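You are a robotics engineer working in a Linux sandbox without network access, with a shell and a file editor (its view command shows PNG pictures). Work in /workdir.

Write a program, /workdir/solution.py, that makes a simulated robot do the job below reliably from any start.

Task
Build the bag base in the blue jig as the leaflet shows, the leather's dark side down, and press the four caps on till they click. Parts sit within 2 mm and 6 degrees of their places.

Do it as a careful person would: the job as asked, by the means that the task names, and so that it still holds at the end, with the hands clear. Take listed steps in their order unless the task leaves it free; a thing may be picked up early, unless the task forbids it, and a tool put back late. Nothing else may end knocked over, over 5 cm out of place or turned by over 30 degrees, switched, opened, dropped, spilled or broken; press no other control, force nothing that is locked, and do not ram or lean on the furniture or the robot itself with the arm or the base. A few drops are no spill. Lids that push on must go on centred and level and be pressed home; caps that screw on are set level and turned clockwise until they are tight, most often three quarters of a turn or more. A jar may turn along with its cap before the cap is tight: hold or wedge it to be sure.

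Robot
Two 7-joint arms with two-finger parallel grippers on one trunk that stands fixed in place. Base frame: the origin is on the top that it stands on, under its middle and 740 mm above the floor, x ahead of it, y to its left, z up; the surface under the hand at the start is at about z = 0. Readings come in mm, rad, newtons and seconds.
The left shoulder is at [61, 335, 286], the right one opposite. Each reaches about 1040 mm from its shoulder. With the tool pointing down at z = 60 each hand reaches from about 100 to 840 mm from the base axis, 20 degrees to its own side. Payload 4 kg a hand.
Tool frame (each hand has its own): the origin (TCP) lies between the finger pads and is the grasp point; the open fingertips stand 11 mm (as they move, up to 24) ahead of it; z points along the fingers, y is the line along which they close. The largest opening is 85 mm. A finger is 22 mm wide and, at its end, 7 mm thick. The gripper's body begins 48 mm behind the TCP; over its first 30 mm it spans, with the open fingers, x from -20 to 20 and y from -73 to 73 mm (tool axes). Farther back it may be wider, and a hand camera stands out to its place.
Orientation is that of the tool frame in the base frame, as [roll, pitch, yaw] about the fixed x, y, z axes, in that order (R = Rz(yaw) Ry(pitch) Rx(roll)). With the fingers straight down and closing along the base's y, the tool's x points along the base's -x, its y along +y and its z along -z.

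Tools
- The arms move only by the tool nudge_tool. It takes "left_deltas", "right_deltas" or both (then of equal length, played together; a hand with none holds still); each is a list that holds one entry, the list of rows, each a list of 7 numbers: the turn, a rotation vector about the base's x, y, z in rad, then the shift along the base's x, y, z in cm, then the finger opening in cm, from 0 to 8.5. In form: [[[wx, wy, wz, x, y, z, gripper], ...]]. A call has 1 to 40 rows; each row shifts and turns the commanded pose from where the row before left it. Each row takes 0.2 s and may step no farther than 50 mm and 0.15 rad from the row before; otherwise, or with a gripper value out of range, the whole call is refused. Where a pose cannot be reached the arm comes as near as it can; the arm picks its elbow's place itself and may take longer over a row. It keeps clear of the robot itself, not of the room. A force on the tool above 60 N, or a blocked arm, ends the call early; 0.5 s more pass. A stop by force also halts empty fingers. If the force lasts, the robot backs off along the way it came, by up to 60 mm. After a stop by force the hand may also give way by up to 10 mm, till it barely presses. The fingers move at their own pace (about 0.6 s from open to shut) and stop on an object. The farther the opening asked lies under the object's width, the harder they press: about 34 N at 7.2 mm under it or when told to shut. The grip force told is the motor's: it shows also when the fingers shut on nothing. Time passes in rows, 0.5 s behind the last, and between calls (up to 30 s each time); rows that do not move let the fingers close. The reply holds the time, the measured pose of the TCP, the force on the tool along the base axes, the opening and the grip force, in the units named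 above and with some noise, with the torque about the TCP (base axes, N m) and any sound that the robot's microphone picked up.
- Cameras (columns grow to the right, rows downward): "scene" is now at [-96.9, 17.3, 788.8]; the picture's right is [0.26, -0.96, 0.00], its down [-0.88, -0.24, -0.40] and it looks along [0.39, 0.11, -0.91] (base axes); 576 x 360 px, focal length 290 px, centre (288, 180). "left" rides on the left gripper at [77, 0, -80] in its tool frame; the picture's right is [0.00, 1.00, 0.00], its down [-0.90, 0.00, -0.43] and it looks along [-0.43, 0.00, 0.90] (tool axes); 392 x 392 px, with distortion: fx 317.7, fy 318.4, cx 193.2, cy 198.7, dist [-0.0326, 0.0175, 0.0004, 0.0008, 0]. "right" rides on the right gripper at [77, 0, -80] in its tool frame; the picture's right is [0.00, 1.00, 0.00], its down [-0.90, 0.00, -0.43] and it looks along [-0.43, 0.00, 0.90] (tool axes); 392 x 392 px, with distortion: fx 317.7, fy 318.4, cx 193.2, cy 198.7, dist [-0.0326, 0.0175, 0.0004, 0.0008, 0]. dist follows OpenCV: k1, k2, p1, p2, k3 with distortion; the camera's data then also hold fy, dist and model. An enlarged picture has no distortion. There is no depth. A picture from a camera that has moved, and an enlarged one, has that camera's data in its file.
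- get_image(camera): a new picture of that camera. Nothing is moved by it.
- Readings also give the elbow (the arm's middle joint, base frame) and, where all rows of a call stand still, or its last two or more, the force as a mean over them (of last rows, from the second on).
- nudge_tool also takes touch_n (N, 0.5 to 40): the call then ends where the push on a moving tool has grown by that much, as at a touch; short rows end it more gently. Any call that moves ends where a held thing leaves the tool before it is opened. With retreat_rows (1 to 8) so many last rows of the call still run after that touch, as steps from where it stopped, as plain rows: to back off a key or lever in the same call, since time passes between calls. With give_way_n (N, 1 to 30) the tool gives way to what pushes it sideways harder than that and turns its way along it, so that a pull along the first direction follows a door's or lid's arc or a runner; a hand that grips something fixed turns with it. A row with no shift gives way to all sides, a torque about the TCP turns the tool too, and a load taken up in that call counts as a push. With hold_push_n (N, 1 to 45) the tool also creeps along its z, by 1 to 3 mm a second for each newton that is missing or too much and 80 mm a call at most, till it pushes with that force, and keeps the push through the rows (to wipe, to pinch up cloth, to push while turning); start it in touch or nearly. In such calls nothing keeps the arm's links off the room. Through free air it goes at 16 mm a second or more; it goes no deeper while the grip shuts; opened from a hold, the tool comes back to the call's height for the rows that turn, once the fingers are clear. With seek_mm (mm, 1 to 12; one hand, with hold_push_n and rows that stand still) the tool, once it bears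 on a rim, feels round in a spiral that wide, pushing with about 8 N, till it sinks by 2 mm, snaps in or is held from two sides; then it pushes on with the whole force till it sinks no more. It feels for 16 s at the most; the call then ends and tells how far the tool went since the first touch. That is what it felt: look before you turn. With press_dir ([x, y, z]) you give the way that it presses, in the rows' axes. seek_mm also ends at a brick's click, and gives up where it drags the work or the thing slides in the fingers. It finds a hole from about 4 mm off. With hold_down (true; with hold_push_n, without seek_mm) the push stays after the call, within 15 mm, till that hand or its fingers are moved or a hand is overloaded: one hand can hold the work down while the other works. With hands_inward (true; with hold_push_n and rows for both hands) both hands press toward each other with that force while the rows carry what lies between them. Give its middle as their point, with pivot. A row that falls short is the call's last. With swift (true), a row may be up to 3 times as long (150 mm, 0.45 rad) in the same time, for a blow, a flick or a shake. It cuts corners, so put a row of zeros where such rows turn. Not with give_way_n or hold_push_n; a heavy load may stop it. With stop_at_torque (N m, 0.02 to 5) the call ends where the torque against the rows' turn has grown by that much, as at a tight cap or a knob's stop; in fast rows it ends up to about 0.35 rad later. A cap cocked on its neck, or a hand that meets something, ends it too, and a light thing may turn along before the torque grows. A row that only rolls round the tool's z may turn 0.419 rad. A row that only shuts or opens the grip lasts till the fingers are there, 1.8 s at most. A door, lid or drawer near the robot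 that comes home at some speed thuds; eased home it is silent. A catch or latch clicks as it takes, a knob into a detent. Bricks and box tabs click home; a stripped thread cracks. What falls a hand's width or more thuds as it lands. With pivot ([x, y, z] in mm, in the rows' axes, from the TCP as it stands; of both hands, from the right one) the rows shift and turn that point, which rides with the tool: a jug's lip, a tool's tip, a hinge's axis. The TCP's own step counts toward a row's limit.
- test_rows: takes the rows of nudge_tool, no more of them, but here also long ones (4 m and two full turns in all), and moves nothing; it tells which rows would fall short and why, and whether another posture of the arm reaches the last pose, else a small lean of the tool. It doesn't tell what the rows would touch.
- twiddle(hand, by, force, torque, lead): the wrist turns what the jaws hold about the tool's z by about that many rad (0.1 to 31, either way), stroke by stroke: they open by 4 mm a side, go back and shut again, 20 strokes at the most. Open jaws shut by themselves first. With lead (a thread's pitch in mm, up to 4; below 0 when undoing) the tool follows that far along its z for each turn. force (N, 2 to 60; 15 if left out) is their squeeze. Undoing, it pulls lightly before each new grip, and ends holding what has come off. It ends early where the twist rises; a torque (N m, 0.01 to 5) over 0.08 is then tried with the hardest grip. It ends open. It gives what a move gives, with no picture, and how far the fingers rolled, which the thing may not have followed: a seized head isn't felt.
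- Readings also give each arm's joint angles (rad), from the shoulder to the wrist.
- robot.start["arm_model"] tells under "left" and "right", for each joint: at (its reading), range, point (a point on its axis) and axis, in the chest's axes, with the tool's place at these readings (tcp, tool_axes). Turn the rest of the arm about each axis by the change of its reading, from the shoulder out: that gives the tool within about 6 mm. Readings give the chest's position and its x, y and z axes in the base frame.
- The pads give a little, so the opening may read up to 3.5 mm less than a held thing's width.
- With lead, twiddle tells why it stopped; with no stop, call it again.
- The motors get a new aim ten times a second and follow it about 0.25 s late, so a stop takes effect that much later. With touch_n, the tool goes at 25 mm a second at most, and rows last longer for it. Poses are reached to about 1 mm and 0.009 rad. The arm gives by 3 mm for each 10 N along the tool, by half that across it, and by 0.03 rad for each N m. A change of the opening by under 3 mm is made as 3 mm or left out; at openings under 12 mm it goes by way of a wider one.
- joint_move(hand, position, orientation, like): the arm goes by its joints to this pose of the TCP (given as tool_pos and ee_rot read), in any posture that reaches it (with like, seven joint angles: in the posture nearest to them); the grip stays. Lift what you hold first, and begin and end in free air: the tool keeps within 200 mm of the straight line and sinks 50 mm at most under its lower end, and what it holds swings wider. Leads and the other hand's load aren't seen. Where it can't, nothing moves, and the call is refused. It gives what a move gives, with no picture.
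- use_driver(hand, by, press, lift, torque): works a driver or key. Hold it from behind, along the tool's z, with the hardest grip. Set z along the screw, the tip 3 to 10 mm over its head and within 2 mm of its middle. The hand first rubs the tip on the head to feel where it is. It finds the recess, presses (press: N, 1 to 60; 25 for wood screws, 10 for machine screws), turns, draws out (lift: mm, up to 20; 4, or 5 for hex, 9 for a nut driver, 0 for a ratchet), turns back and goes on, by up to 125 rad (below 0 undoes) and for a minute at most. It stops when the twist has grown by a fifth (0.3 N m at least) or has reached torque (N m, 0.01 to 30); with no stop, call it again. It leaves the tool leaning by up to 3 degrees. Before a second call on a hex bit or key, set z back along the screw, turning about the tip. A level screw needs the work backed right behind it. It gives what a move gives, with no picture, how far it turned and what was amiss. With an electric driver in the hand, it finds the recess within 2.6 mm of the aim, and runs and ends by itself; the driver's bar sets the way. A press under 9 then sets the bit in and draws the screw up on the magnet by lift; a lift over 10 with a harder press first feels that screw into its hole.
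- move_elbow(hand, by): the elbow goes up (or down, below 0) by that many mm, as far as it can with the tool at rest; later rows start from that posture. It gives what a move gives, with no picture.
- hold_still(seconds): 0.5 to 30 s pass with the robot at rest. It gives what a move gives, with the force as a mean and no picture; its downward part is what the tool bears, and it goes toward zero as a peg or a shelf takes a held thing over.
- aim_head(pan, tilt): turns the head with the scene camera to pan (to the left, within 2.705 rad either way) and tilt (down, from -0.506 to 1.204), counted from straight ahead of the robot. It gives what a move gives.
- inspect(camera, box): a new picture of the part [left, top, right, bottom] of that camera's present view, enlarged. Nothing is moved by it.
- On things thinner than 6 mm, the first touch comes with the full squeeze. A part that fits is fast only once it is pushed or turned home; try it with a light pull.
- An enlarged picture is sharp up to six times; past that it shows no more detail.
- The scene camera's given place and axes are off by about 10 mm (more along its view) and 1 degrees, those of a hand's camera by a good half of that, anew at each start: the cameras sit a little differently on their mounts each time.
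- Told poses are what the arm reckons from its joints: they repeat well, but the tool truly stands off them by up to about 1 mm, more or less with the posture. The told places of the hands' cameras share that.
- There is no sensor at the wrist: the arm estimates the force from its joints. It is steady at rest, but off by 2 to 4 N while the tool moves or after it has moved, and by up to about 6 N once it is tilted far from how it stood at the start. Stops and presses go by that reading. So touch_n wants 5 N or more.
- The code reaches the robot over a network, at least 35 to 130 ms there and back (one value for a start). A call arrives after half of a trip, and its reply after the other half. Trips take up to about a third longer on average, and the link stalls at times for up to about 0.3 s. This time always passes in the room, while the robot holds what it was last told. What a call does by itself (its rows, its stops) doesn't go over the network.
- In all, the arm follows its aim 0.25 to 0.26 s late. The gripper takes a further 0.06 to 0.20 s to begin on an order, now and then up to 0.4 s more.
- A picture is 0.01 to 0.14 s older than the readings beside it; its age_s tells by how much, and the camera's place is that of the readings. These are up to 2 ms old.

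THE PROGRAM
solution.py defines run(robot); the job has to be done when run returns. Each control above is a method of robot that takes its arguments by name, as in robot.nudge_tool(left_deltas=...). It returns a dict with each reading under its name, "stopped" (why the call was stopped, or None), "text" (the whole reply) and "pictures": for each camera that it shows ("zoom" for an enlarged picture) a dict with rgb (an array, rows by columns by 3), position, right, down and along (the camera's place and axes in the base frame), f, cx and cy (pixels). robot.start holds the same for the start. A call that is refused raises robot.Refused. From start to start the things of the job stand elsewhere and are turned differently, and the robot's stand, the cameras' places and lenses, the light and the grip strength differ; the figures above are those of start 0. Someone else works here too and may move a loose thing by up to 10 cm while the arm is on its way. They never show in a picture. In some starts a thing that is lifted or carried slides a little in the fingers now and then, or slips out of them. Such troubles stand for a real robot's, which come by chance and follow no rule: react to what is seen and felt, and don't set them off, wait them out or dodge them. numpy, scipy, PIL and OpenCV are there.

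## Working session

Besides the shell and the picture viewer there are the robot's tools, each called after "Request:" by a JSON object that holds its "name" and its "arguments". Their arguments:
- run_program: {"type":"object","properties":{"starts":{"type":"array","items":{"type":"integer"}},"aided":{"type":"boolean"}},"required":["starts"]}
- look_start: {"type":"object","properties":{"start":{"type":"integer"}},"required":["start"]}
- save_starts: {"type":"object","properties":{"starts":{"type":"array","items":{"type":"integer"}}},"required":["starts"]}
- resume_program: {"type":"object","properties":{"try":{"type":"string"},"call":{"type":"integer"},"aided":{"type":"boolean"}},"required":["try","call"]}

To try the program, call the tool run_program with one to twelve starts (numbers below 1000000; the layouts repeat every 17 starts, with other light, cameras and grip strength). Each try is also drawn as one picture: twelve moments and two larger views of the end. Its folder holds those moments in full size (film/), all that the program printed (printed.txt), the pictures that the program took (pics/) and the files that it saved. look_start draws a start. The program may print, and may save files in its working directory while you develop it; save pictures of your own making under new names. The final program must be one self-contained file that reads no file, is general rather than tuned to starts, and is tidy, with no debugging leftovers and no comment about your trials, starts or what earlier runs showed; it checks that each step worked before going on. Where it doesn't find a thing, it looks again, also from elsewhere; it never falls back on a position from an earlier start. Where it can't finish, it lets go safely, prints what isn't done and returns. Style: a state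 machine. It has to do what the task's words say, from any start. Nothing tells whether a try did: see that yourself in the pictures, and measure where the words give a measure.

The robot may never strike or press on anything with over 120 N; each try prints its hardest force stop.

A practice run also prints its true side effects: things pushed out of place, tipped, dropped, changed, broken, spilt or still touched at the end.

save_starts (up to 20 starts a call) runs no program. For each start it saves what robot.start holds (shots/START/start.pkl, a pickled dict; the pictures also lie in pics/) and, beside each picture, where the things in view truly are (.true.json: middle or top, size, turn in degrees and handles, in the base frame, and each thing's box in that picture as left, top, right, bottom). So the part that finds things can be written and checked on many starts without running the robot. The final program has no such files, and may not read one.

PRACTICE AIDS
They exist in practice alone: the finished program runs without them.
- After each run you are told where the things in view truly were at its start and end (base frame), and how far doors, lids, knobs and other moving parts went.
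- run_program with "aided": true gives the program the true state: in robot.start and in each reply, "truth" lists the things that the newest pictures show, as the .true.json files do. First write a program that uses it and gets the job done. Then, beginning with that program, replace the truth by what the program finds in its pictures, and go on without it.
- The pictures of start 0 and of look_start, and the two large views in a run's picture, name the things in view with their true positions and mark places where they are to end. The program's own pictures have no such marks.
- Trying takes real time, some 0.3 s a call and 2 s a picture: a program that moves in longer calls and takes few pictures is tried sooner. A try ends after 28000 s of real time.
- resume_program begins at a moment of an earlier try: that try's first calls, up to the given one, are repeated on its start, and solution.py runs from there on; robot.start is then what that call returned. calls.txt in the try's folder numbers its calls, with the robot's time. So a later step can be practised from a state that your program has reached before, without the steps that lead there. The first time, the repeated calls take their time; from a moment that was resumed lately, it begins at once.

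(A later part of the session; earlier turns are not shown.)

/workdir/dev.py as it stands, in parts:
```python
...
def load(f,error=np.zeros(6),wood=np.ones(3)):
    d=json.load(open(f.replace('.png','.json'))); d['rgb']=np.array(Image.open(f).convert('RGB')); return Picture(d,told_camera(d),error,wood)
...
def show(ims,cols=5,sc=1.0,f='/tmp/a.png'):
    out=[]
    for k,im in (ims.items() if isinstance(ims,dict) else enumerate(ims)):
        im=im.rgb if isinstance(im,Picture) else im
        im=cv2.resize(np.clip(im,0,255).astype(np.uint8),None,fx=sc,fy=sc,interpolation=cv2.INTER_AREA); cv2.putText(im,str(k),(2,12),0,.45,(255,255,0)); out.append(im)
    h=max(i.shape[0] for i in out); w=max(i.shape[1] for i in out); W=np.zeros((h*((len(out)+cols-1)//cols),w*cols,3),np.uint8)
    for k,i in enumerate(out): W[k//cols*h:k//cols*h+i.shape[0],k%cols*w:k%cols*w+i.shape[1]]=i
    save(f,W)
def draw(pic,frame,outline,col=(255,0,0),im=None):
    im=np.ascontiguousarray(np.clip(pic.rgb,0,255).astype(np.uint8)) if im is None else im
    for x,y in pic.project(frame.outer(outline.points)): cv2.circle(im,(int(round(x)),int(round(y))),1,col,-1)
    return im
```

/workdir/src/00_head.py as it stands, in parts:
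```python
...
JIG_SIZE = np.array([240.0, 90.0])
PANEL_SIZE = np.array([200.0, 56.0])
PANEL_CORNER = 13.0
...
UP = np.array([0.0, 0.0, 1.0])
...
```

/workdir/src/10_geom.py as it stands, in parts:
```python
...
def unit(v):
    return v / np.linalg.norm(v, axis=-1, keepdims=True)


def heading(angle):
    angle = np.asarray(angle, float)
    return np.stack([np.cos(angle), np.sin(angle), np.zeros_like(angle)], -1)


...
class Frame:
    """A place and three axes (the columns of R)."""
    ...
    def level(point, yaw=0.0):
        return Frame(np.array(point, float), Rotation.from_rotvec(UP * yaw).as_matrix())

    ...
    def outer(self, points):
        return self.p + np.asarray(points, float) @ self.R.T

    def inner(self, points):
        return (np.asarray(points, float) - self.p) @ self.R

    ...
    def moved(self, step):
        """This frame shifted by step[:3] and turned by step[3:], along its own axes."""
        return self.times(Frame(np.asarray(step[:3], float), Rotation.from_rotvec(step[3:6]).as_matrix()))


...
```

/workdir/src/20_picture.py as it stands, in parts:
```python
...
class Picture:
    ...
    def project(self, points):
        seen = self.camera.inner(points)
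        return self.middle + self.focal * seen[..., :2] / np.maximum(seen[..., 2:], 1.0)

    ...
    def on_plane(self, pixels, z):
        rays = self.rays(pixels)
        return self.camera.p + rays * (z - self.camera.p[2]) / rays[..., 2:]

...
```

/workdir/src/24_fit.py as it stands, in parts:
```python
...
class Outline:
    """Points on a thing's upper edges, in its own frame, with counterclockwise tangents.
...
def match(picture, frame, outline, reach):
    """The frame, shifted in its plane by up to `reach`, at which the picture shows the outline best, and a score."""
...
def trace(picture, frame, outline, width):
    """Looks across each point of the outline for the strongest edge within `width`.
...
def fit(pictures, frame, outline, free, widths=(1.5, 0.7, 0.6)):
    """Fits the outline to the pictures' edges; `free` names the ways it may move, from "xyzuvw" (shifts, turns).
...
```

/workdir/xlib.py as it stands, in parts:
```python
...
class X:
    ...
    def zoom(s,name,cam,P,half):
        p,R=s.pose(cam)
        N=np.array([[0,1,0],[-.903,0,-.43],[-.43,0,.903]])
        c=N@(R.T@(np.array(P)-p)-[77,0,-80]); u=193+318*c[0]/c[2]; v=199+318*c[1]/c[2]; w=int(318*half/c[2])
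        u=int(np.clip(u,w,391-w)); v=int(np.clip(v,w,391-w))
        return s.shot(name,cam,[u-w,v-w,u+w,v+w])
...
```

```bash
cd /workdir && cat > m_end.py <<'EOF'
import sys
from dev import *
def rect(size,corner,step=2.0):
    o=None
    for q in range(4):
        outward,along=heading(q*np.pi/2),heading((q+1)*np.pi/2)
        d,h=size[q%2]/2,size[1-q%2]/2-corner
        s=np.arange(-h,h,step)[:,None]
        e=Outline(outward*d+along*s,along+0*s,np.full(len(s),False))
        o=e if o is None else o+e
    return o
JIG=rect(JIG_SIZE,6); LIN=rect(PANEL_SIZE,PANEL_CORNER)
JIG.contrast=(1.0,0.0,-1.0); LIN.contrast=(-1.0,0.0,0.5)
ims={}
for run in sys.argv[1:]:
  for r in sorted(glob.glob(f'runs/{run}_start*')):
    f=sorted(glob.glob(r+'/pics/*zoom.png'),key=lambda s:int(s.split('/')[-1].split('_')[0]))[-1]
    pic=load(f)
    mid=pic.on_plane(pic.size/2*[1,0.95],42.0)
    fr,_=match(pic,Frame.level(mid,-np.pi/2),LIN,25)
    lin,s=fit([pic],fr,LIN,'xyzw',widths=(4,2.5,1.5,0.8))
    jig=Frame.level(lin.p-[0,0,14],lin.yaw)
    cam0=pic.camera; x=np.zeros(9)
    def frames(x):
        pic.camera=cam0.moved(x[:6]*[1,1,1,.003,.003,.003])
        return jig, jig.moved([x[6],x[7],14,0,0,x[8]*.01])
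    for w in (3,2,1.2,0.8):
        J,L=frames(x)
        tj=trace(pic,J,JIG,w); tl=trace(pic,L,LIN,w)
        def res(x):
            J,L=frames(x); out=[]
            for F,(p,e,n,a) in ((J,tj),(L,tl)):
                out.append(np.sum((pic.project(F.outer(p))-e)*n,-1)[a])
            return np.concatenate(out+[0.05*x[:6]])
        x=least_squares(res,x,loss='cauchy',f_scale=0.6).x
    J,L=frames(x); d=L.p-J.p
    print(r.split('start')[-1],'lining - jig: dx %.2f dy %.2f  |%.2f| mm, turn %.2f deg; n %d/%d rms %.2f px'%(d[0],d[1],np.hypot(*d[:2]),np.degrees(x[8]*.01),tj[3].sum(),tl[3].sum(),np.median(np.abs(res(x)))))
    ims[r.split('start')[-1]]=draw(pic,L,LIN,(0,255,0),draw(pic,J,JIG))[80:260]
show(ims,cols=3,sc=1.0)
EOF
python m_end.py 058 059
```

```text
51000 lining - jig: dx -0.25 dy 1.95  |1.97| mm, turn 0.20 deg; n 242/204 rms 0.27 px
51001 lining - jig: dx -0.88 dy 4.67  |4.76| mm, turn -0.10 deg; n 248/204 rms 0.10 px
51002 lining - jig: dx -0.36 dy 2.31  |2.33| mm, turn 0.07 deg; n 245/204 rms 0.18 px
51003 lining - jig: dx -0.91 dy 1.83  |2.05| mm, turn -0.25 deg; n 250/204 rms 0.14 px
51004 lining - jig: dx 0.62 dy -3.02  |3.08| mm, turn 1.29 deg; n 222/204 rms 0.45 px
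51005 lining - jig: dx -0.11 dy 3.05  |3.05| mm, turn -0.50 deg; n 236/204 rms 0.23 px
51006 lining - jig: dx -2.14 dy -3.12  |3.78| mm, turn -0.03 deg; n 245/202 rms 0.19 px
51007 lining - jig: dx 2.82 dy 2.42  |3.71| mm, turn 0.01 deg; n 250/204 rms 0.22 px
51008 lining - jig: dx -1.79 dy 3.77  |4.18| mm, turn -0.12 deg; n 247/200 rms 0.17 px
51009 lining - jig: dx -0.18 dy 3.29  |3.30| mm, turn -0.36 deg; n 247/204 rms 0.15 px
51010 lining - jig: dx 1.18 dy 3.56  |3.75| mm, turn -0.52 deg; n 250/204 rms 0.30 px
51011 lining - jig: dx -2.07 dy -3.52  |4.09| mm, turn 0.65 deg; n 191/185 rms 0.15 px
51012 lining - jig: dx 2.72 dy 3.92  |4.78| mm, turn -0.11 deg; n 248/204 rms 0.19 px
51013 lining - jig: dx 0.55 dy -7.07  |7.09| mm, turn -1.95 deg; n 244/204 rms 0.28 px
51014 lining - jig: dx -1.18 dy -4.57  |4.72| mm, turn -0.33 deg; n 246/204 rms 0.15 px
51015 lining - jig: dx 1.71 dy 3.26  |3.68| mm, turn 0.03 deg; n 248/204 rms 0.25 px
51016 lining - jig: dx -0.04 dy 2.07  |2.07| mm, turn -1.67 deg; n 245/204 rms 0.46 px
73001 lining - jig: dx 1.83 dy 2.06  |2.76| mm, turn 0.40 deg; n 244/204 rms 0.19 px
73008 lining - jig: dx 0.54 dy 4.80  |4.83| mm, turn 1.41 deg; n 229/204 rms 0.37 px
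73015 lining - jig: dx -1.03 dy 3.06  |3.23| mm, turn 0.48 deg; n 247/204 rms 0.15 px
73022 lining - jig: dx 2.94 dy 3.50  |4.58| mm, turn -0.08 deg; n 264/196 rms 0.16 px
73029 lining - jig: dx 2.91 dy 2.09  |3.58| mm, turn 0.04 deg; n 242/204 rms 0.22 px
73036 lining - jig: dx -0.64 dy 3.10  |3.17| mm, turn 0.07 deg; n 245/204 rms 0.13 px
73043 lining - jig: dx -0.29 dy 2.95  |2.97| mm, turn -0.24 deg; n 243/204 rms 0.14 px
```

View /tmp/a.png

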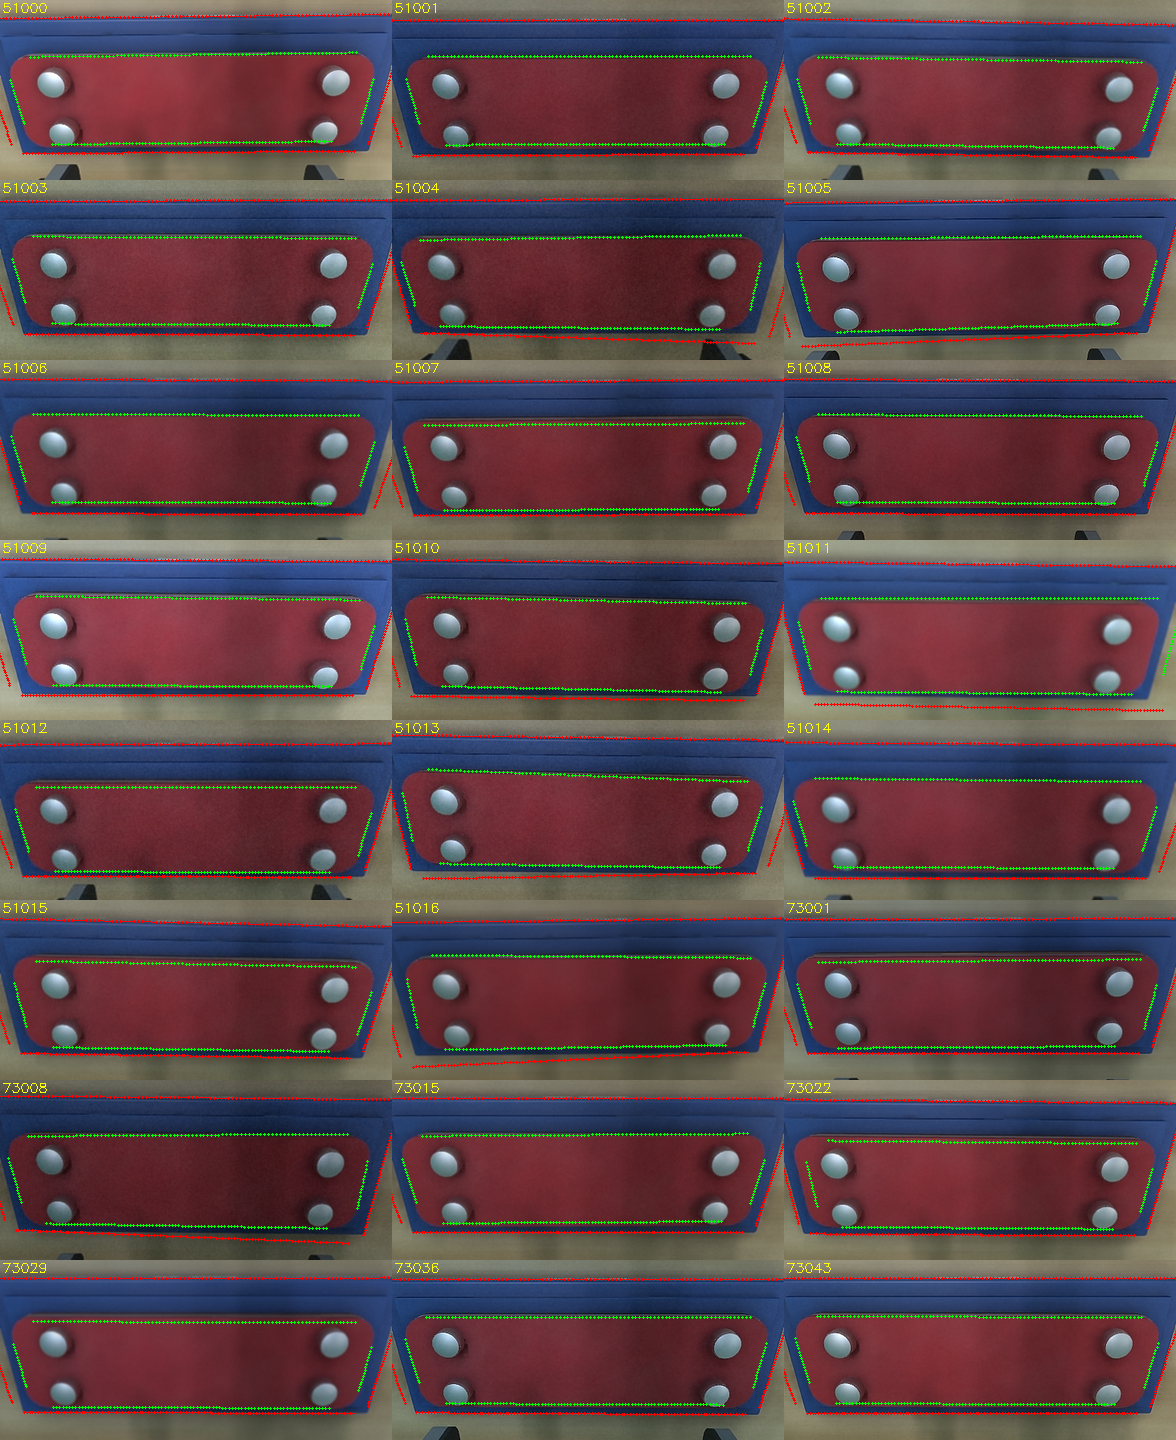

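```bash
cd /workdir && python - <<'EOF'
s=open('m_end.py').read()
s=s.replace("""    mid=pic.on_plane(pic.size/2*[1,0.95],42.0)
    fr,_=match(pic,Frame.level(mid,-np.pi/2),LIN,25)
    lin,s=fit([pic],fr,LIN,'xyzw',widths=(4,2.5,1.5,0.8))
""","""    from scipy import ndimage as ni
    c=cv2.GaussianBlur(pic.rgb,(0,0),1)
    lab,n=ni.label(c[...,0]>1.7*c[...,1]); m=ni.binary_fill_holes(lab==np.bincount(lab[lab>0]).argmax())
    P=pic.on_plane(np.argwhere(m)[:,::-1].astype(float),42.0)
    (cx,cy),(w_,h_),ang=cv2.minAreaRect(np.float32(P[:,:2])); yaw=np.radians(ang+(90 if w_<h_ else 0))
    lin=Frame.level([cx,cy,42.0],yaw)
    def sil(o,F,depth):
        facing=np.sum((F.inner(pic.camera.p)-o.points)*np.cross(o.tangents,UP),axis=1)>0
        return Outline(o.points-UP*depth*facing[:,None],o.tangents,o.walls,o.contrast)
    LIN=sil(LIN0,lin,3.0); JIG=sil(JIG0,lin,19.0)
    lin,s=fit([pic],lin,LIN,'xyzw',widths=(4,2.5,1.5,0.8))
""").replace("ims={}","JIG0,LIN0=JIG,LIN\nims={}")
open('m_end.py','w').write(s)
EOF
python m_end.py 058 059
```

```text
51000 lining - jig: dx -1.02 dy 3.85  |3.98| mm, turn 0.75 deg; n 214/204 rms 0.15 px
51001 lining - jig: dx -1.14 dy 5.23  |5.35| mm, turn -0.26 deg; n 205/204 rms 0.14 px
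51002 lining - jig: dx -1.75 dy 2.85  |3.34| mm, turn -0.01 deg; n 197/204 rms 0.14 px
51003 lining - jig: dx -2.31 dy 2.23  |3.21| mm, turn -0.41 deg; n 207/204 rms 0.12 px
51004 lining - jig: dx -1.43 dy 2.45  |2.83| mm, turn -1.17 deg; n 198/204 rms 0.18 px
51005 lining - jig: dx -0.85 dy 5.06  |5.13| mm, turn -0.19 deg; n 219/204 rms 0.14 px
51006 lining - jig: dx -2.49 dy 4.46  |5.11| mm, turn -0.07 deg; n 205/204 rms 0.13 px
51007 lining - jig: dx -1.53 dy 6.04  |6.23| mm, turn 2.67 deg; n 230/204 rms 0.28 px
51008 lining - jig: dx -1.63 dy -4.18  |4.48| mm, turn -0.18 deg; n 197/204 rms 0.13 px
51009 lining - jig: dx 8.74 dy -8.46  |12.16| mm, turn -0.28 deg; n 276/189 rms 0.09 px
51010 lining - jig: dx -1.59 dy 2.58  |3.03| mm, turn -1.11 deg; n 221/204 rms 0.16 px
51011 lining - jig: dx 12.39 dy -0.40  |12.40| mm, turn 0.41 deg; n 275/197 rms 0.22 px
51012 lining - jig: dx -1.50 dy 4.87  |5.10| mm, turn -0.19 deg; n 190/204 rms 0.16 px
51013 lining - jig: dx -1.66 dy 0.12  |1.66| mm, turn -2.24 deg; n 226/204 rms 0.31 px
51014 lining - jig: dx -1.61 dy 3.40  |3.77| mm, turn -0.47 deg; n 218/204 rms 0.17 px
51015 lining - jig: dx -2.18 dy 2.53  |3.34| mm, turn -1.09 deg; n 227/204 rms 0.24 px
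51016 lining - jig: dx -1.61 dy 3.31  |3.68| mm, turn -1.38 deg; n 244/204 rms 0.26 px
73001 lining - jig: dx -2.03 dy -1.03  |2.28| mm, turn -2.70 deg; n 247/204 rms 0.24 px
73008 lining - jig: dx -0.66 dy 3.11  |3.18| mm, turn 0.23 deg; n 190/204 rms 0.17 px
73015 lining - jig: dx -1.94 dy 4.02  |4.46| mm, turn 0.53 deg; n 220/204 rms 0.10 px
73022 lining - jig: dx -2.79 dy 6.40  |6.98| mm, turn 2.36 deg; n 236/204 rms 0.29 px
73029 lining - jig: dx -0.70 dy 2.31  |2.41| mm, turn -0.29 deg; n 240/204 rms 0.14 px
73036 lining - jig: dx 8.62 dy 7.17  |11.21| mm, turn 0.09 deg; n 275/189 rms 0.08 px
73043 lining - jig: dx 8.55 dy -7.96  |11.69| mm, turn -0.24 deg; n 280/190 rms 0.09 px
```

View /tmp/a.png

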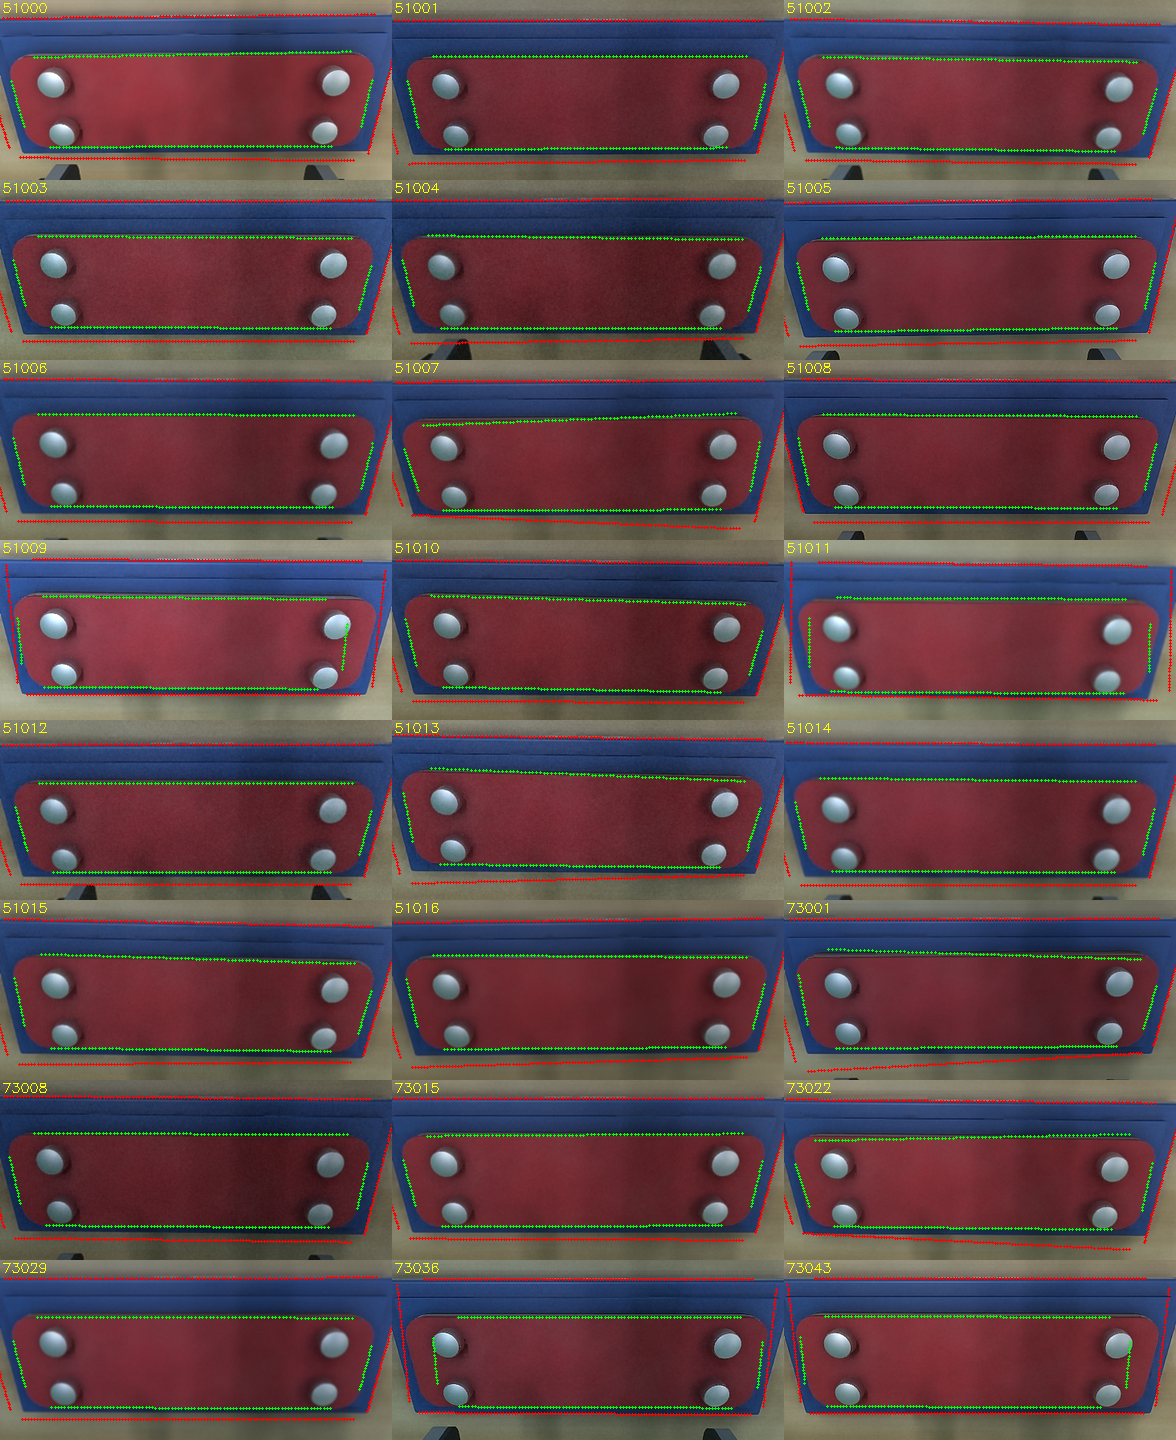

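```bash
cd /workdir && python - <<'EOF'
from dev import *
r='runs/059_start73001'
fs=sorted(glob.glob(r+'/pics/*zoom.png'),key=lambda s:int(s.split('/')[-1].split('_')[0]))
last=load(fs[-1]); print(fs[-1],last.camera.p,last.focal,last.size)
same=[f for f in fs if np.linalg.norm(load(f).camera.p-last.camera.p)<12]
print(same)
show({f.split('/')[-1]:load(f).rgb[60:260] for f in (same[0],same[-1])},cols=1,sc=3)
EOF
```

```text
runs/059_start73001/pics/768_zoom.png [146.6  51.5 209.2] [312.8 312.8] [392 392]
['runs/059_start73001/pics/113_zoom.png', 'runs/059_start73001/pics/151_zoom.png', 'runs/059_start73001/pics/235_zoom.png', 'runs/059_start73001/pics/267_zoom.png', 'runs/059_start73001/pics/303_zoom.png', 'runs/059_start73001/pics/347_zoom.png', 'runs/059_start73001/pics/414_zoom.png', 'runs/059_start73001/pics/457_zoom.png', 'runs/059_start73001/pics/506_zoom.png', 'runs/059_start73001/pics/550_zoom.png', 'runs/059_start73001/pics/589_zoom.png', 'runs/059_start73001/pics/601_zoom.png', 'runs/059_start73001/pics/644_zoom.png', 'runs/059_start73001/pics/657_zoom.png', 'runs/059_start73001/pics/697_zoom.png', 'runs/059_start73001/pics/711_zoom.png', 'runs/059_start73001/pics/756_zoom.png', 'runs/059_start73001/pics/768_zoom.png']
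```

View /tmp/a.png

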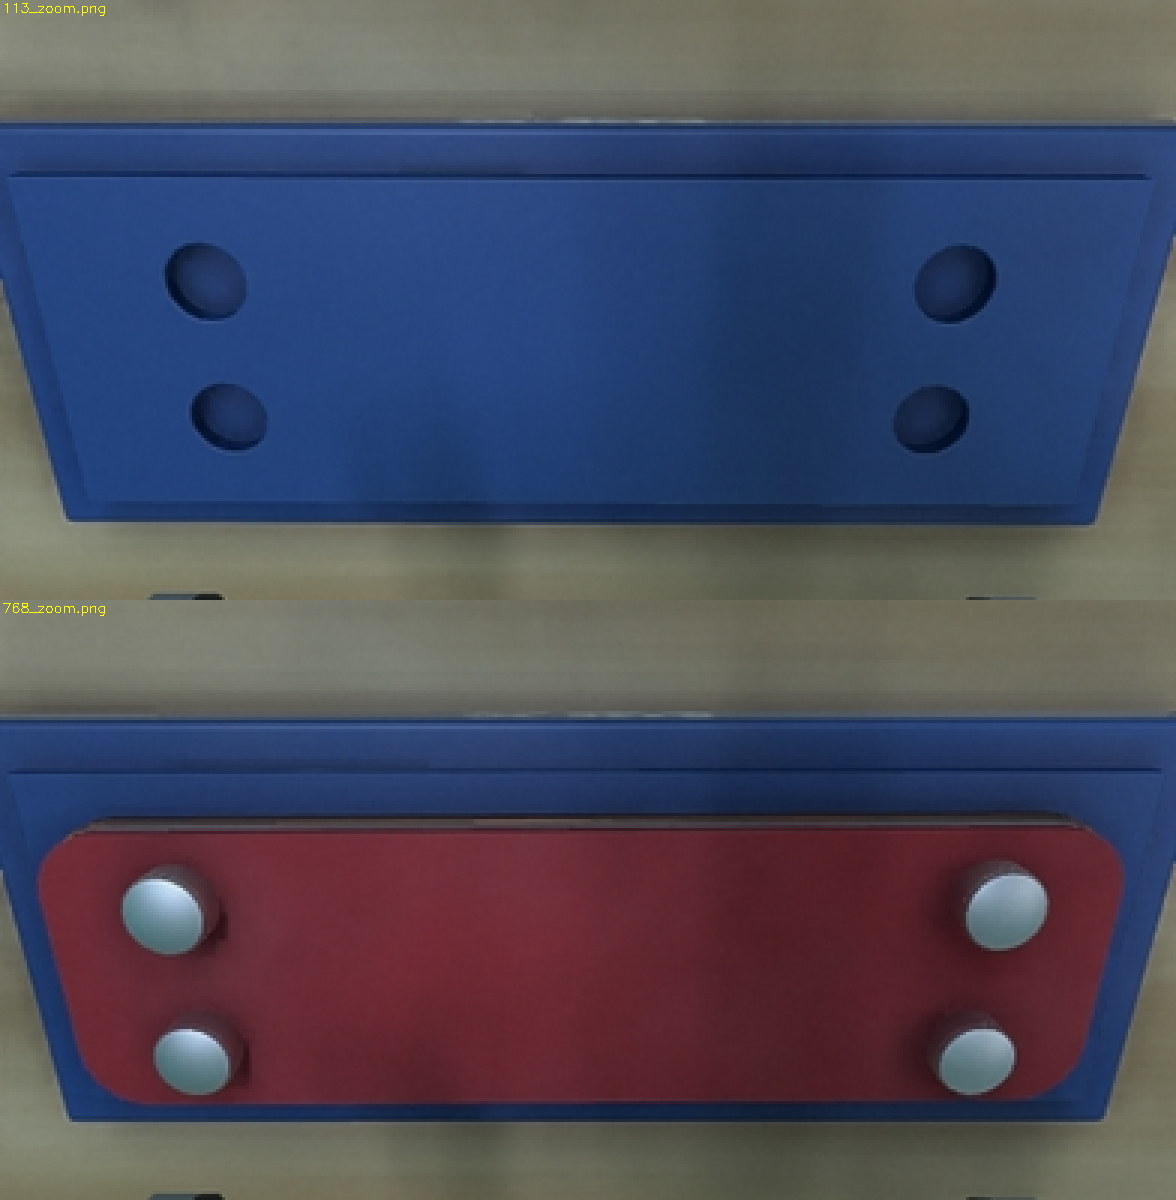

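```bash
cd /workdir && sed -i 's/sil(JIG0,lin,19.0)/sil(JIG0,lin,14.0)/; s/lin.p-\[0,0,14\]/lin.p-[0,0,19]/; s/x\[7\],14,0,0/x[7],19,0,0/; s/0.05\*x\[:6\]/0.3*x[:6]/; s/for w in (3,2,1.2,0.8)/for w in (4,3,2,1.2,0.8)/' m_end.py && python m_end.py 058 059
```

```text
51000 lining - jig: dx -0.46 dy 0.86  |0.98| mm, turn 0.87 deg; n 273/204 rms 0.29 px
51001 lining - jig: dx -4.25 dy 1.60  |4.54| mm, turn -0.06 deg; n 273/204 rms 0.20 px
51002 lining - jig: dx -0.99 dy -0.44  |1.08| mm, turn 0.03 deg; n 278/204 rms 0.21 px
51003 lining - jig: dx -0.34 dy -0.95  |1.01| mm, turn -0.07 deg; n 275/204 rms 0.27 px
51004 lining - jig: dx -0.68 dy -1.36  |1.52| mm, turn -1.26 deg; n 277/204 rms 0.32 px
51005 lining - jig: dx -1.85 dy 1.35  |2.29| mm, turn -0.68 deg; n 274/204 rms 0.37 px
51006 lining - jig: dx 0.40 dy 0.70  |0.81| mm, turn 0.07 deg; n 274/204 rms 0.20 px
51007 lining - jig: dx -0.15 dy -0.17  |0.23| mm, turn -0.03 deg; n 277/204 rms 0.22 px
51008 lining - jig: dx 8.07 dy -4.32  |9.15| mm, turn -0.10 deg; n 278/191 rms 0.08 px
51009 lining - jig: dx -1.50 dy 0.81  |1.71| mm, turn 0.08 deg; n 274/204 rms 0.30 px
51010 lining - jig: dx -1.01 dy -0.20  |1.03| mm, turn -0.80 deg; n 277/204 rms 0.22 px
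51011 lining - jig: dx 11.29 dy -0.24  |11.29| mm, turn 0.41 deg; n 275/197 rms 0.21 px
51012 lining - jig: dx -0.84 dy -0.53  |0.99| mm, turn -0.36 deg; n 279/204 rms 0.20 px
51013 lining - jig: dx -0.86 dy -0.47  |0.99| mm, turn -0.48 deg; n 275/204 rms 0.27 px
51014 lining - jig: dx 1.93 dy -1.94  |2.74| mm, turn -0.15 deg; n 277/204 rms 0.33 px
51015 lining - jig: dx 0.20 dy -1.30  |1.31| mm, turn -0.01 deg; n 276/204 rms 0.25 px
51016 lining - jig: dx 0.45 dy 1.20  |1.28| mm, turn -0.25 deg; n 276/204 rms 0.28 px
73001 lining - jig: dx -4.27 dy -1.08  |4.40| mm, turn -1.39 deg; n 272/193 rms 0.21 px
73008 lining - jig: dx -3.66 dy -0.95  |3.79| mm, turn 0.81 deg; n 273/203 rms 0.26 px
73015 lining - jig: dx 0.24 dy 0.38  |0.45| mm, turn 0.50 deg; n 273/204 rms 0.34 px
73022 lining - jig: dx -2.67 dy 0.07  |2.67| mm, turn -0.06 deg; n 274/204 rms 0.26 px
73029 lining - jig: dx 0.07 dy -0.65  |0.65| mm, turn -0.17 deg; n 275/204 rms 0.22 px
73036 lining - jig: dx -4.17 dy 0.15  |4.18| mm, turn 0.07 deg; n 273/204 rms 0.20 px
73043 lining - jig: dx 4.21 dy 0.39  |4.23| mm, turn -0.23 deg; n 258/192 rms 0.09 px
```

View /tmp/a.png

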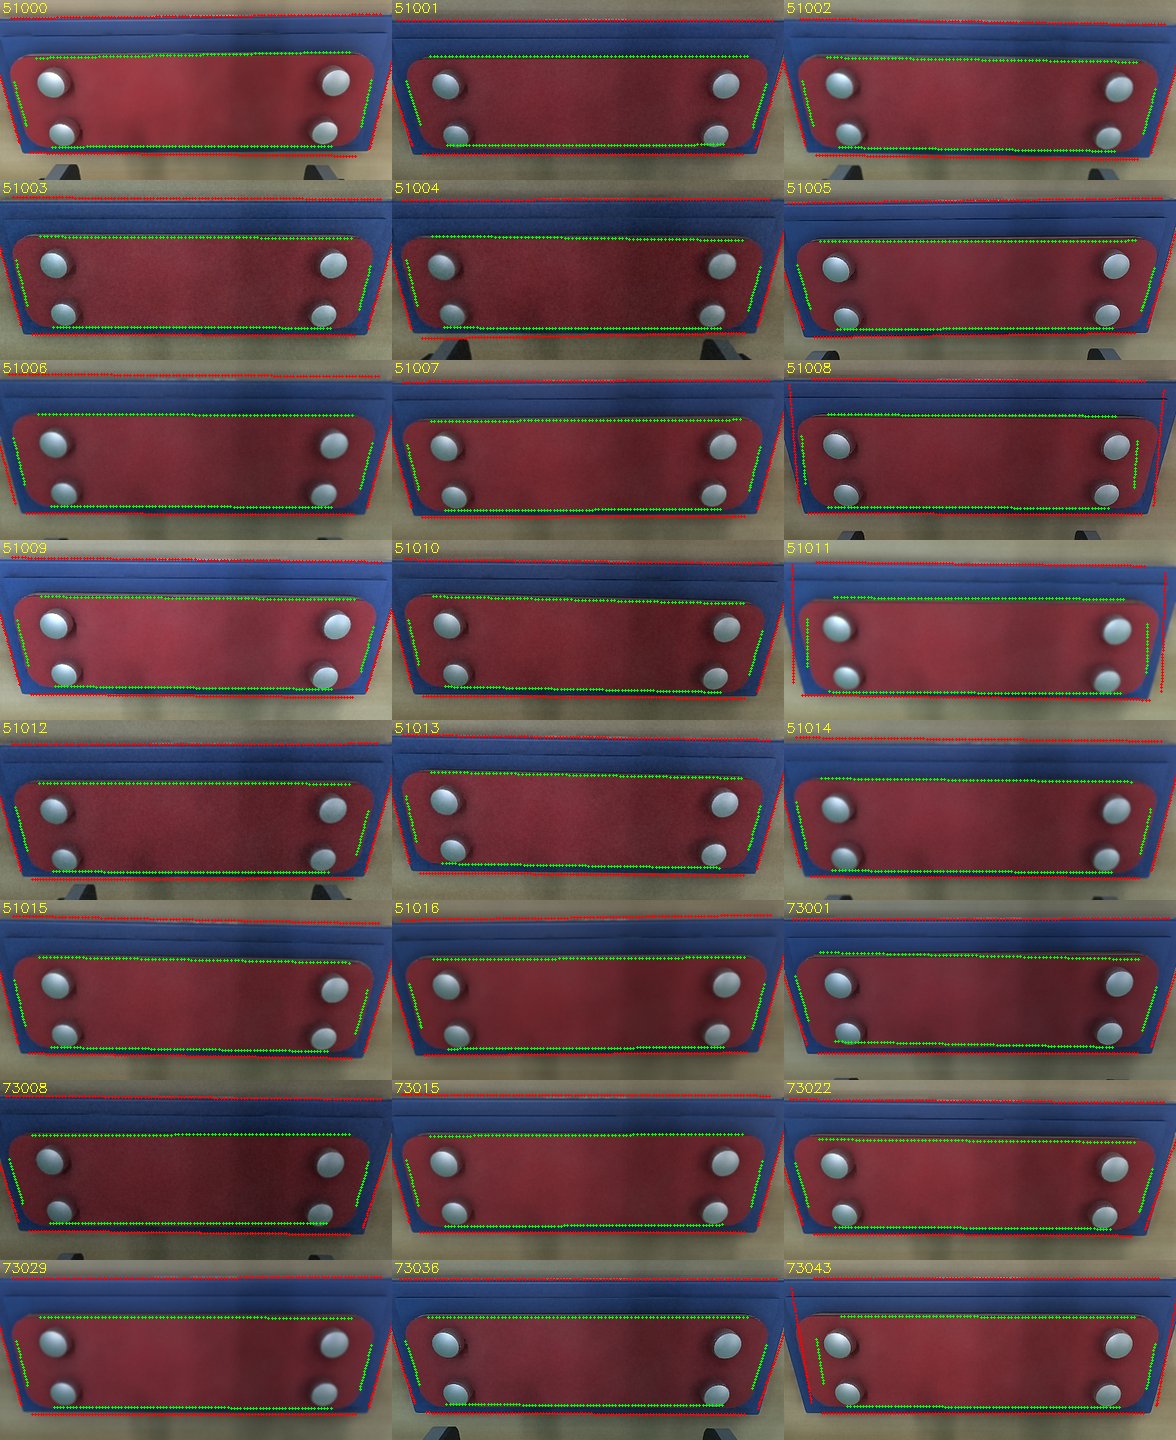

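```bash
cd /workdir && cat > m_end2.py <<'EOF'
import sys
from dev import *
from scipy import ndimage as ni
def biggest(m):
    lab,n=ni.label(m); return ni.binary_fill_holes(lab==np.bincount(lab[lab>0]).argmax())
def edge(score,mask):
    """sub-pixel border of the mask: where the score's slope peaks"""
    U=6; big=cv2.resize(np.float32(cv2.GaussianBlur(np.float32(mask),(0,0),1.5)),None,fx=U,fy=U,interpolation=cv2.INTER_CUBIC)>0.5
    c=max(cv2.findContours(np.uint8(big),cv2.RETR_EXTERNAL,cv2.CHAIN_APPROX_NONE)[0],key=len)[:,0].astype(float)
    t=unit(np.roll(c,-20,0)-np.roll(c,20,0)); n=t[:,::-1]*[-1,1]; p=(c+.5)/U-.5
    p,n=p[::6],n[::6]; k=(p.min(1)>4)&(p.max(1)<387); p,n=p[k],n[k]
    s=np.linspace(-2.5,2.5,51); g=p[:,None]+s[:,None]*n[:,None]
    v=ni.map_coordinates(cv2.GaussianBlur(np.float32(score),(0,0),.8),[g[...,1],g[...,0]],order=3)
    d=np.abs(np.gradient(v,axis=1)); return p+s[d.argmax(1)][:,None]*n
def side_res(pic,px,F,half,corner,depth,sides=None):
    """distance in mm of each edge point from its side"""
    eye=F.inner(pic.camera.p); out=[]
    for q in range(4):
        o=heading(q*np.pi/2); z=F.p[2]-(depth if eye@o>half[q%2] else 0)
        L=F.inner(pic.on_plane(px,z)); out.append((L@o-half[q%2],np.abs(L[:,1-q%2])<half[1-q%2]-corner))
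    d=np.array([o[0] for o in out]); ok=np.array([o[1] for o in out])
    if sides is None:
        s=np.abs(d).argmin(0); i=np.arange(len(px)); return s,ok[s,i]
    return d[sides,np.arange(len(px))]
ims={}
for run in sys.argv[1:]:
  for r in sorted(glob.glob(f'runs/{run}_start*')):
    f=sorted(glob.glob(r+'/pics/*zoom.png'),key=lambda s:int(s.split('/')[-1].split('_')[0]))[-1]
    pic=load(f); c=cv2.GaussianBlur(pic.rgb,(0,0),.7)+4
    red=biggest(c[...,0]>1.6*c[...,1]); blue=biggest((c[...,2]>1.6*c[...,0])|ni.binary_dilation(red,iterations=5)&(np.arange(392)[:,None]<np.argwhere(red)[:,0].max()-8))
    el=edge(pic.rgb[...,0]-pic.rgb[...,1],red); ej=edge(pic.rgb[...,2]-pic.rgb[...,0],blue|red)
    P=pic.on_plane(np.argwhere(red)[:,::-1].astype(float),42.0)
    (cx,cy),(w_,h_),ang=cv2.minAreaRect(np.float32(P[:,:2])); yaw=np.radians(ang+(90 if w_<h_ else 0))
    cam0=pic.camera; J=Frame.level([cx,cy,23.0],yaw)
    def lin(x):
        pic.camera=cam0.moved(x[:6]*[1,1,1,.003,.003,.003])
        return Frame.level(J.p+[x[6],x[7],19],yaw+x[8]*.01)
    x=np.zeros(9)
    for it in range(3):
        L=lin(x); sl,kl=side_res(pic,el,L,PANEL_SIZE/2,15,3); sj,kj=side_res(pic,ej,J,JIG_SIZE/2,6,14)
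        def res(x):
            L=lin(x)
            return np.concatenate([side_res(pic,el[kl],L,PANEL_SIZE/2,15,3,sl[kl])-x0(x),side_res(pic,ej[kj],J,JIG_SIZE/2,6,14,sj[kj]),0.1*x[:6]])
        x0=lambda x:0
        x=least_squares(res,x,loss='linear' if it==0 else 'soft_l1',f_scale=0.3).x
    L=lin(x); R=res(x); nl=kl.sum()
    print(r.split('start')[-1],'dx %5.2f dy %5.2f |%.2f| mm turn %5.2f deg; rms %.2f mm; sides lin'%(x[6],x[7],np.hypot(x[6],x[7]),np.degrees(x[8]*.01),np.std(R[:-6])),
          np.array([np.median(R[:nl][sl[kl]==q]) for q in range(4)]),'jig',np.array([np.median(R[nl:-6][sj[kj]==q]) for q in range(4)]))
    im=np.ascontiguousarray(np.uint8(pic.rgb))
    for e,col in ((el[kl],(0,255,0)),(ej[kj],(255,255,0))):
        for a,b in e: im[int(round(b)),int(round(a))]=col
    ims[r.split('start')[-1]]=im[80:260]
show(ims,cols=3,sc=1.0)
EOF
python m_end2.py 058 059
```

```text
51000 dx -2.61 dy -1.27 |2.90| mm turn -0.17 deg; rms 2.84 mm; sides lin [0.43 0.18 0.46 1.65] jig [ 0.26 -0.22  0.26 -0.32]
51001 dx -2.90 dy  1.61 |3.31| mm turn  0.15 deg; rms 3.09 mm; sides lin [0.41 0.19 0.52 1.67] jig [ 0.21 -0.23  0.25 -0.3 ]
51002 dx -3.57 dy -1.17 |3.75| mm turn  0.04 deg; rms 3.23 mm; sides lin [0.55 0.18 0.54 1.94] jig [ 0.2  -0.24  0.2  -0.29]
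51003 dx -3.89 dy -1.22 |4.08| mm turn -0.21 deg; rms 3.20 mm; sides lin [0.36 0.18 0.39 1.57] jig [ 0.24 -0.23  0.29 -0.28]
51004 dx -3.38 dy -0.44 |3.41| mm turn -0.27 deg; rms 3.23 mm; sides lin [0.6  0.17 0.39 2.02] jig [ 0.28 -0.25  0.22 -0.32]
51005 dx -2.57 dy  1.11 |2.80| mm turn -0.09 deg; rms 3.07 mm; sides lin [0.5  0.17 0.44 1.54] jig [ 0.25 -0.24  0.24 -0.31]
51006 dx -4.61 dy  0.27 |4.62| mm turn -0.10 deg; rms 3.01 mm; sides lin [0.51 0.17 0.5  2.  ] jig [ 0.28 -0.22  0.19 -0.29]
51007 dx -1.79 dy -0.61 |1.89| mm turn -0.28 deg; rms 2.45 mm; sides lin [0.63 0.33 0.6  1.14] jig [ 0.16 -0.36  0.13 -0.41]
51008 dx -3.62 dy  0.91 |3.73| mm turn -0.12 deg; rms 2.79 mm; sides lin [0.41 0.18 0.4  1.61] jig [ 0.25 -0.24  0.19 -0.29]
51009 dx -3.90 dy -0.21 |3.91| mm turn -0.35 deg; rms 3.19 mm; sides lin [0.34 0.17 0.41 1.79] jig [ 0.32 -0.23  0.21 -0.28]
51010 dx -3.19 dy -0.97 |3.33| mm turn -1.00 deg; rms 3.06 mm; sides lin [0.47 0.18 0.41 1.71] jig [ 0.24 -0.24  0.21 -0.3 ]
51011 dx -2.59 dy  1.33 |2.91| mm turn  0.30 deg; rms 3.27 mm; sides lin [0.6  0.18 0.77 1.95] jig [ 0.24 -0.28  0.18 -2.88]
51012 dx -3.74 dy  0.52 |3.78| mm turn -0.35 deg; rms 3.23 mm; sides lin [0.52 0.18 0.59 2.51] jig [ 0.44 -0.25  0.36 -2.17]
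51013 dx -2.95 dy -0.86 |3.07| mm turn -0.50 deg; rms 3.10 mm; sides lin [0.49 0.17 0.49 1.43] jig [ 0.23 -0.24  0.15 -0.31]
51014 dx -3.74 dy -0.54 |3.78| mm turn -0.28 deg; rms 3.02 mm; sides lin [0.52 0.17 0.56 2.07] jig [ 0.23 -0.22  0.12 -0.29]
51015 dx -3.94 dy  0.00 |3.94| mm turn -0.09 deg; rms 3.17 mm; sides lin [0.46 0.17 0.43 1.82] jig [ 0.16 -0.23  0.19 -0.28]
51016 dx -3.49 dy  0.34 |3.50| mm turn -0.39 deg; rms 3.02 mm; sides lin [0.52 0.18 0.53 1.95] jig [ 0.24 -0.24  0.18 -0.29]
73001 dx -2.69 dy -1.38 |3.02| mm turn  0.58 deg; rms 2.25 mm; sides lin [0.45 0.36 0.53 1.04] jig [ 0.21 -0.34  0.15 -0.47]
73008 dx -2.47 dy -0.99 |2.66| mm turn  0.15 deg; rms 3.18 mm; sides lin [0.5  0.16 0.58 1.53] jig [ 0.26 -0.25  0.24 -0.32]
73015 dx -3.77 dy -0.19 |3.78| mm turn  0.25 deg; rms 2.93 mm; sides lin [0.41 0.17 0.53 1.81] jig [ 0.23 -0.22  0.24 -0.29]
73022 dx -3.93 dy -0.03 |3.93| mm turn -0.19 deg; rms 3.05 mm; sides lin [0.47 0.18 0.45 1.66] jig [ 0.14 -0.22  0.23 -0.27]
73029 dx -2.37 dy -1.41 |2.76| mm turn -0.13 deg; rms 3.26 mm; sides lin [0.69 0.17 0.6  1.98] jig [ 0.29 -0.24  0.21 -2.84]
73036 dx -4.02 dy  0.12 |4.02| mm turn  0.06 deg; rms 3.21 mm; sides lin [0.34 0.16 0.4  1.73] jig [ 0.28 -0.21  0.3  -0.29]
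73043 dx -3.40 dy -0.27 |3.41| mm turn -0.26 deg; rms 2.80 mm; sides lin [0.37 0.18 0.34 1.56] jig [ 0.28 -0.22  0.29 -0.29]
```

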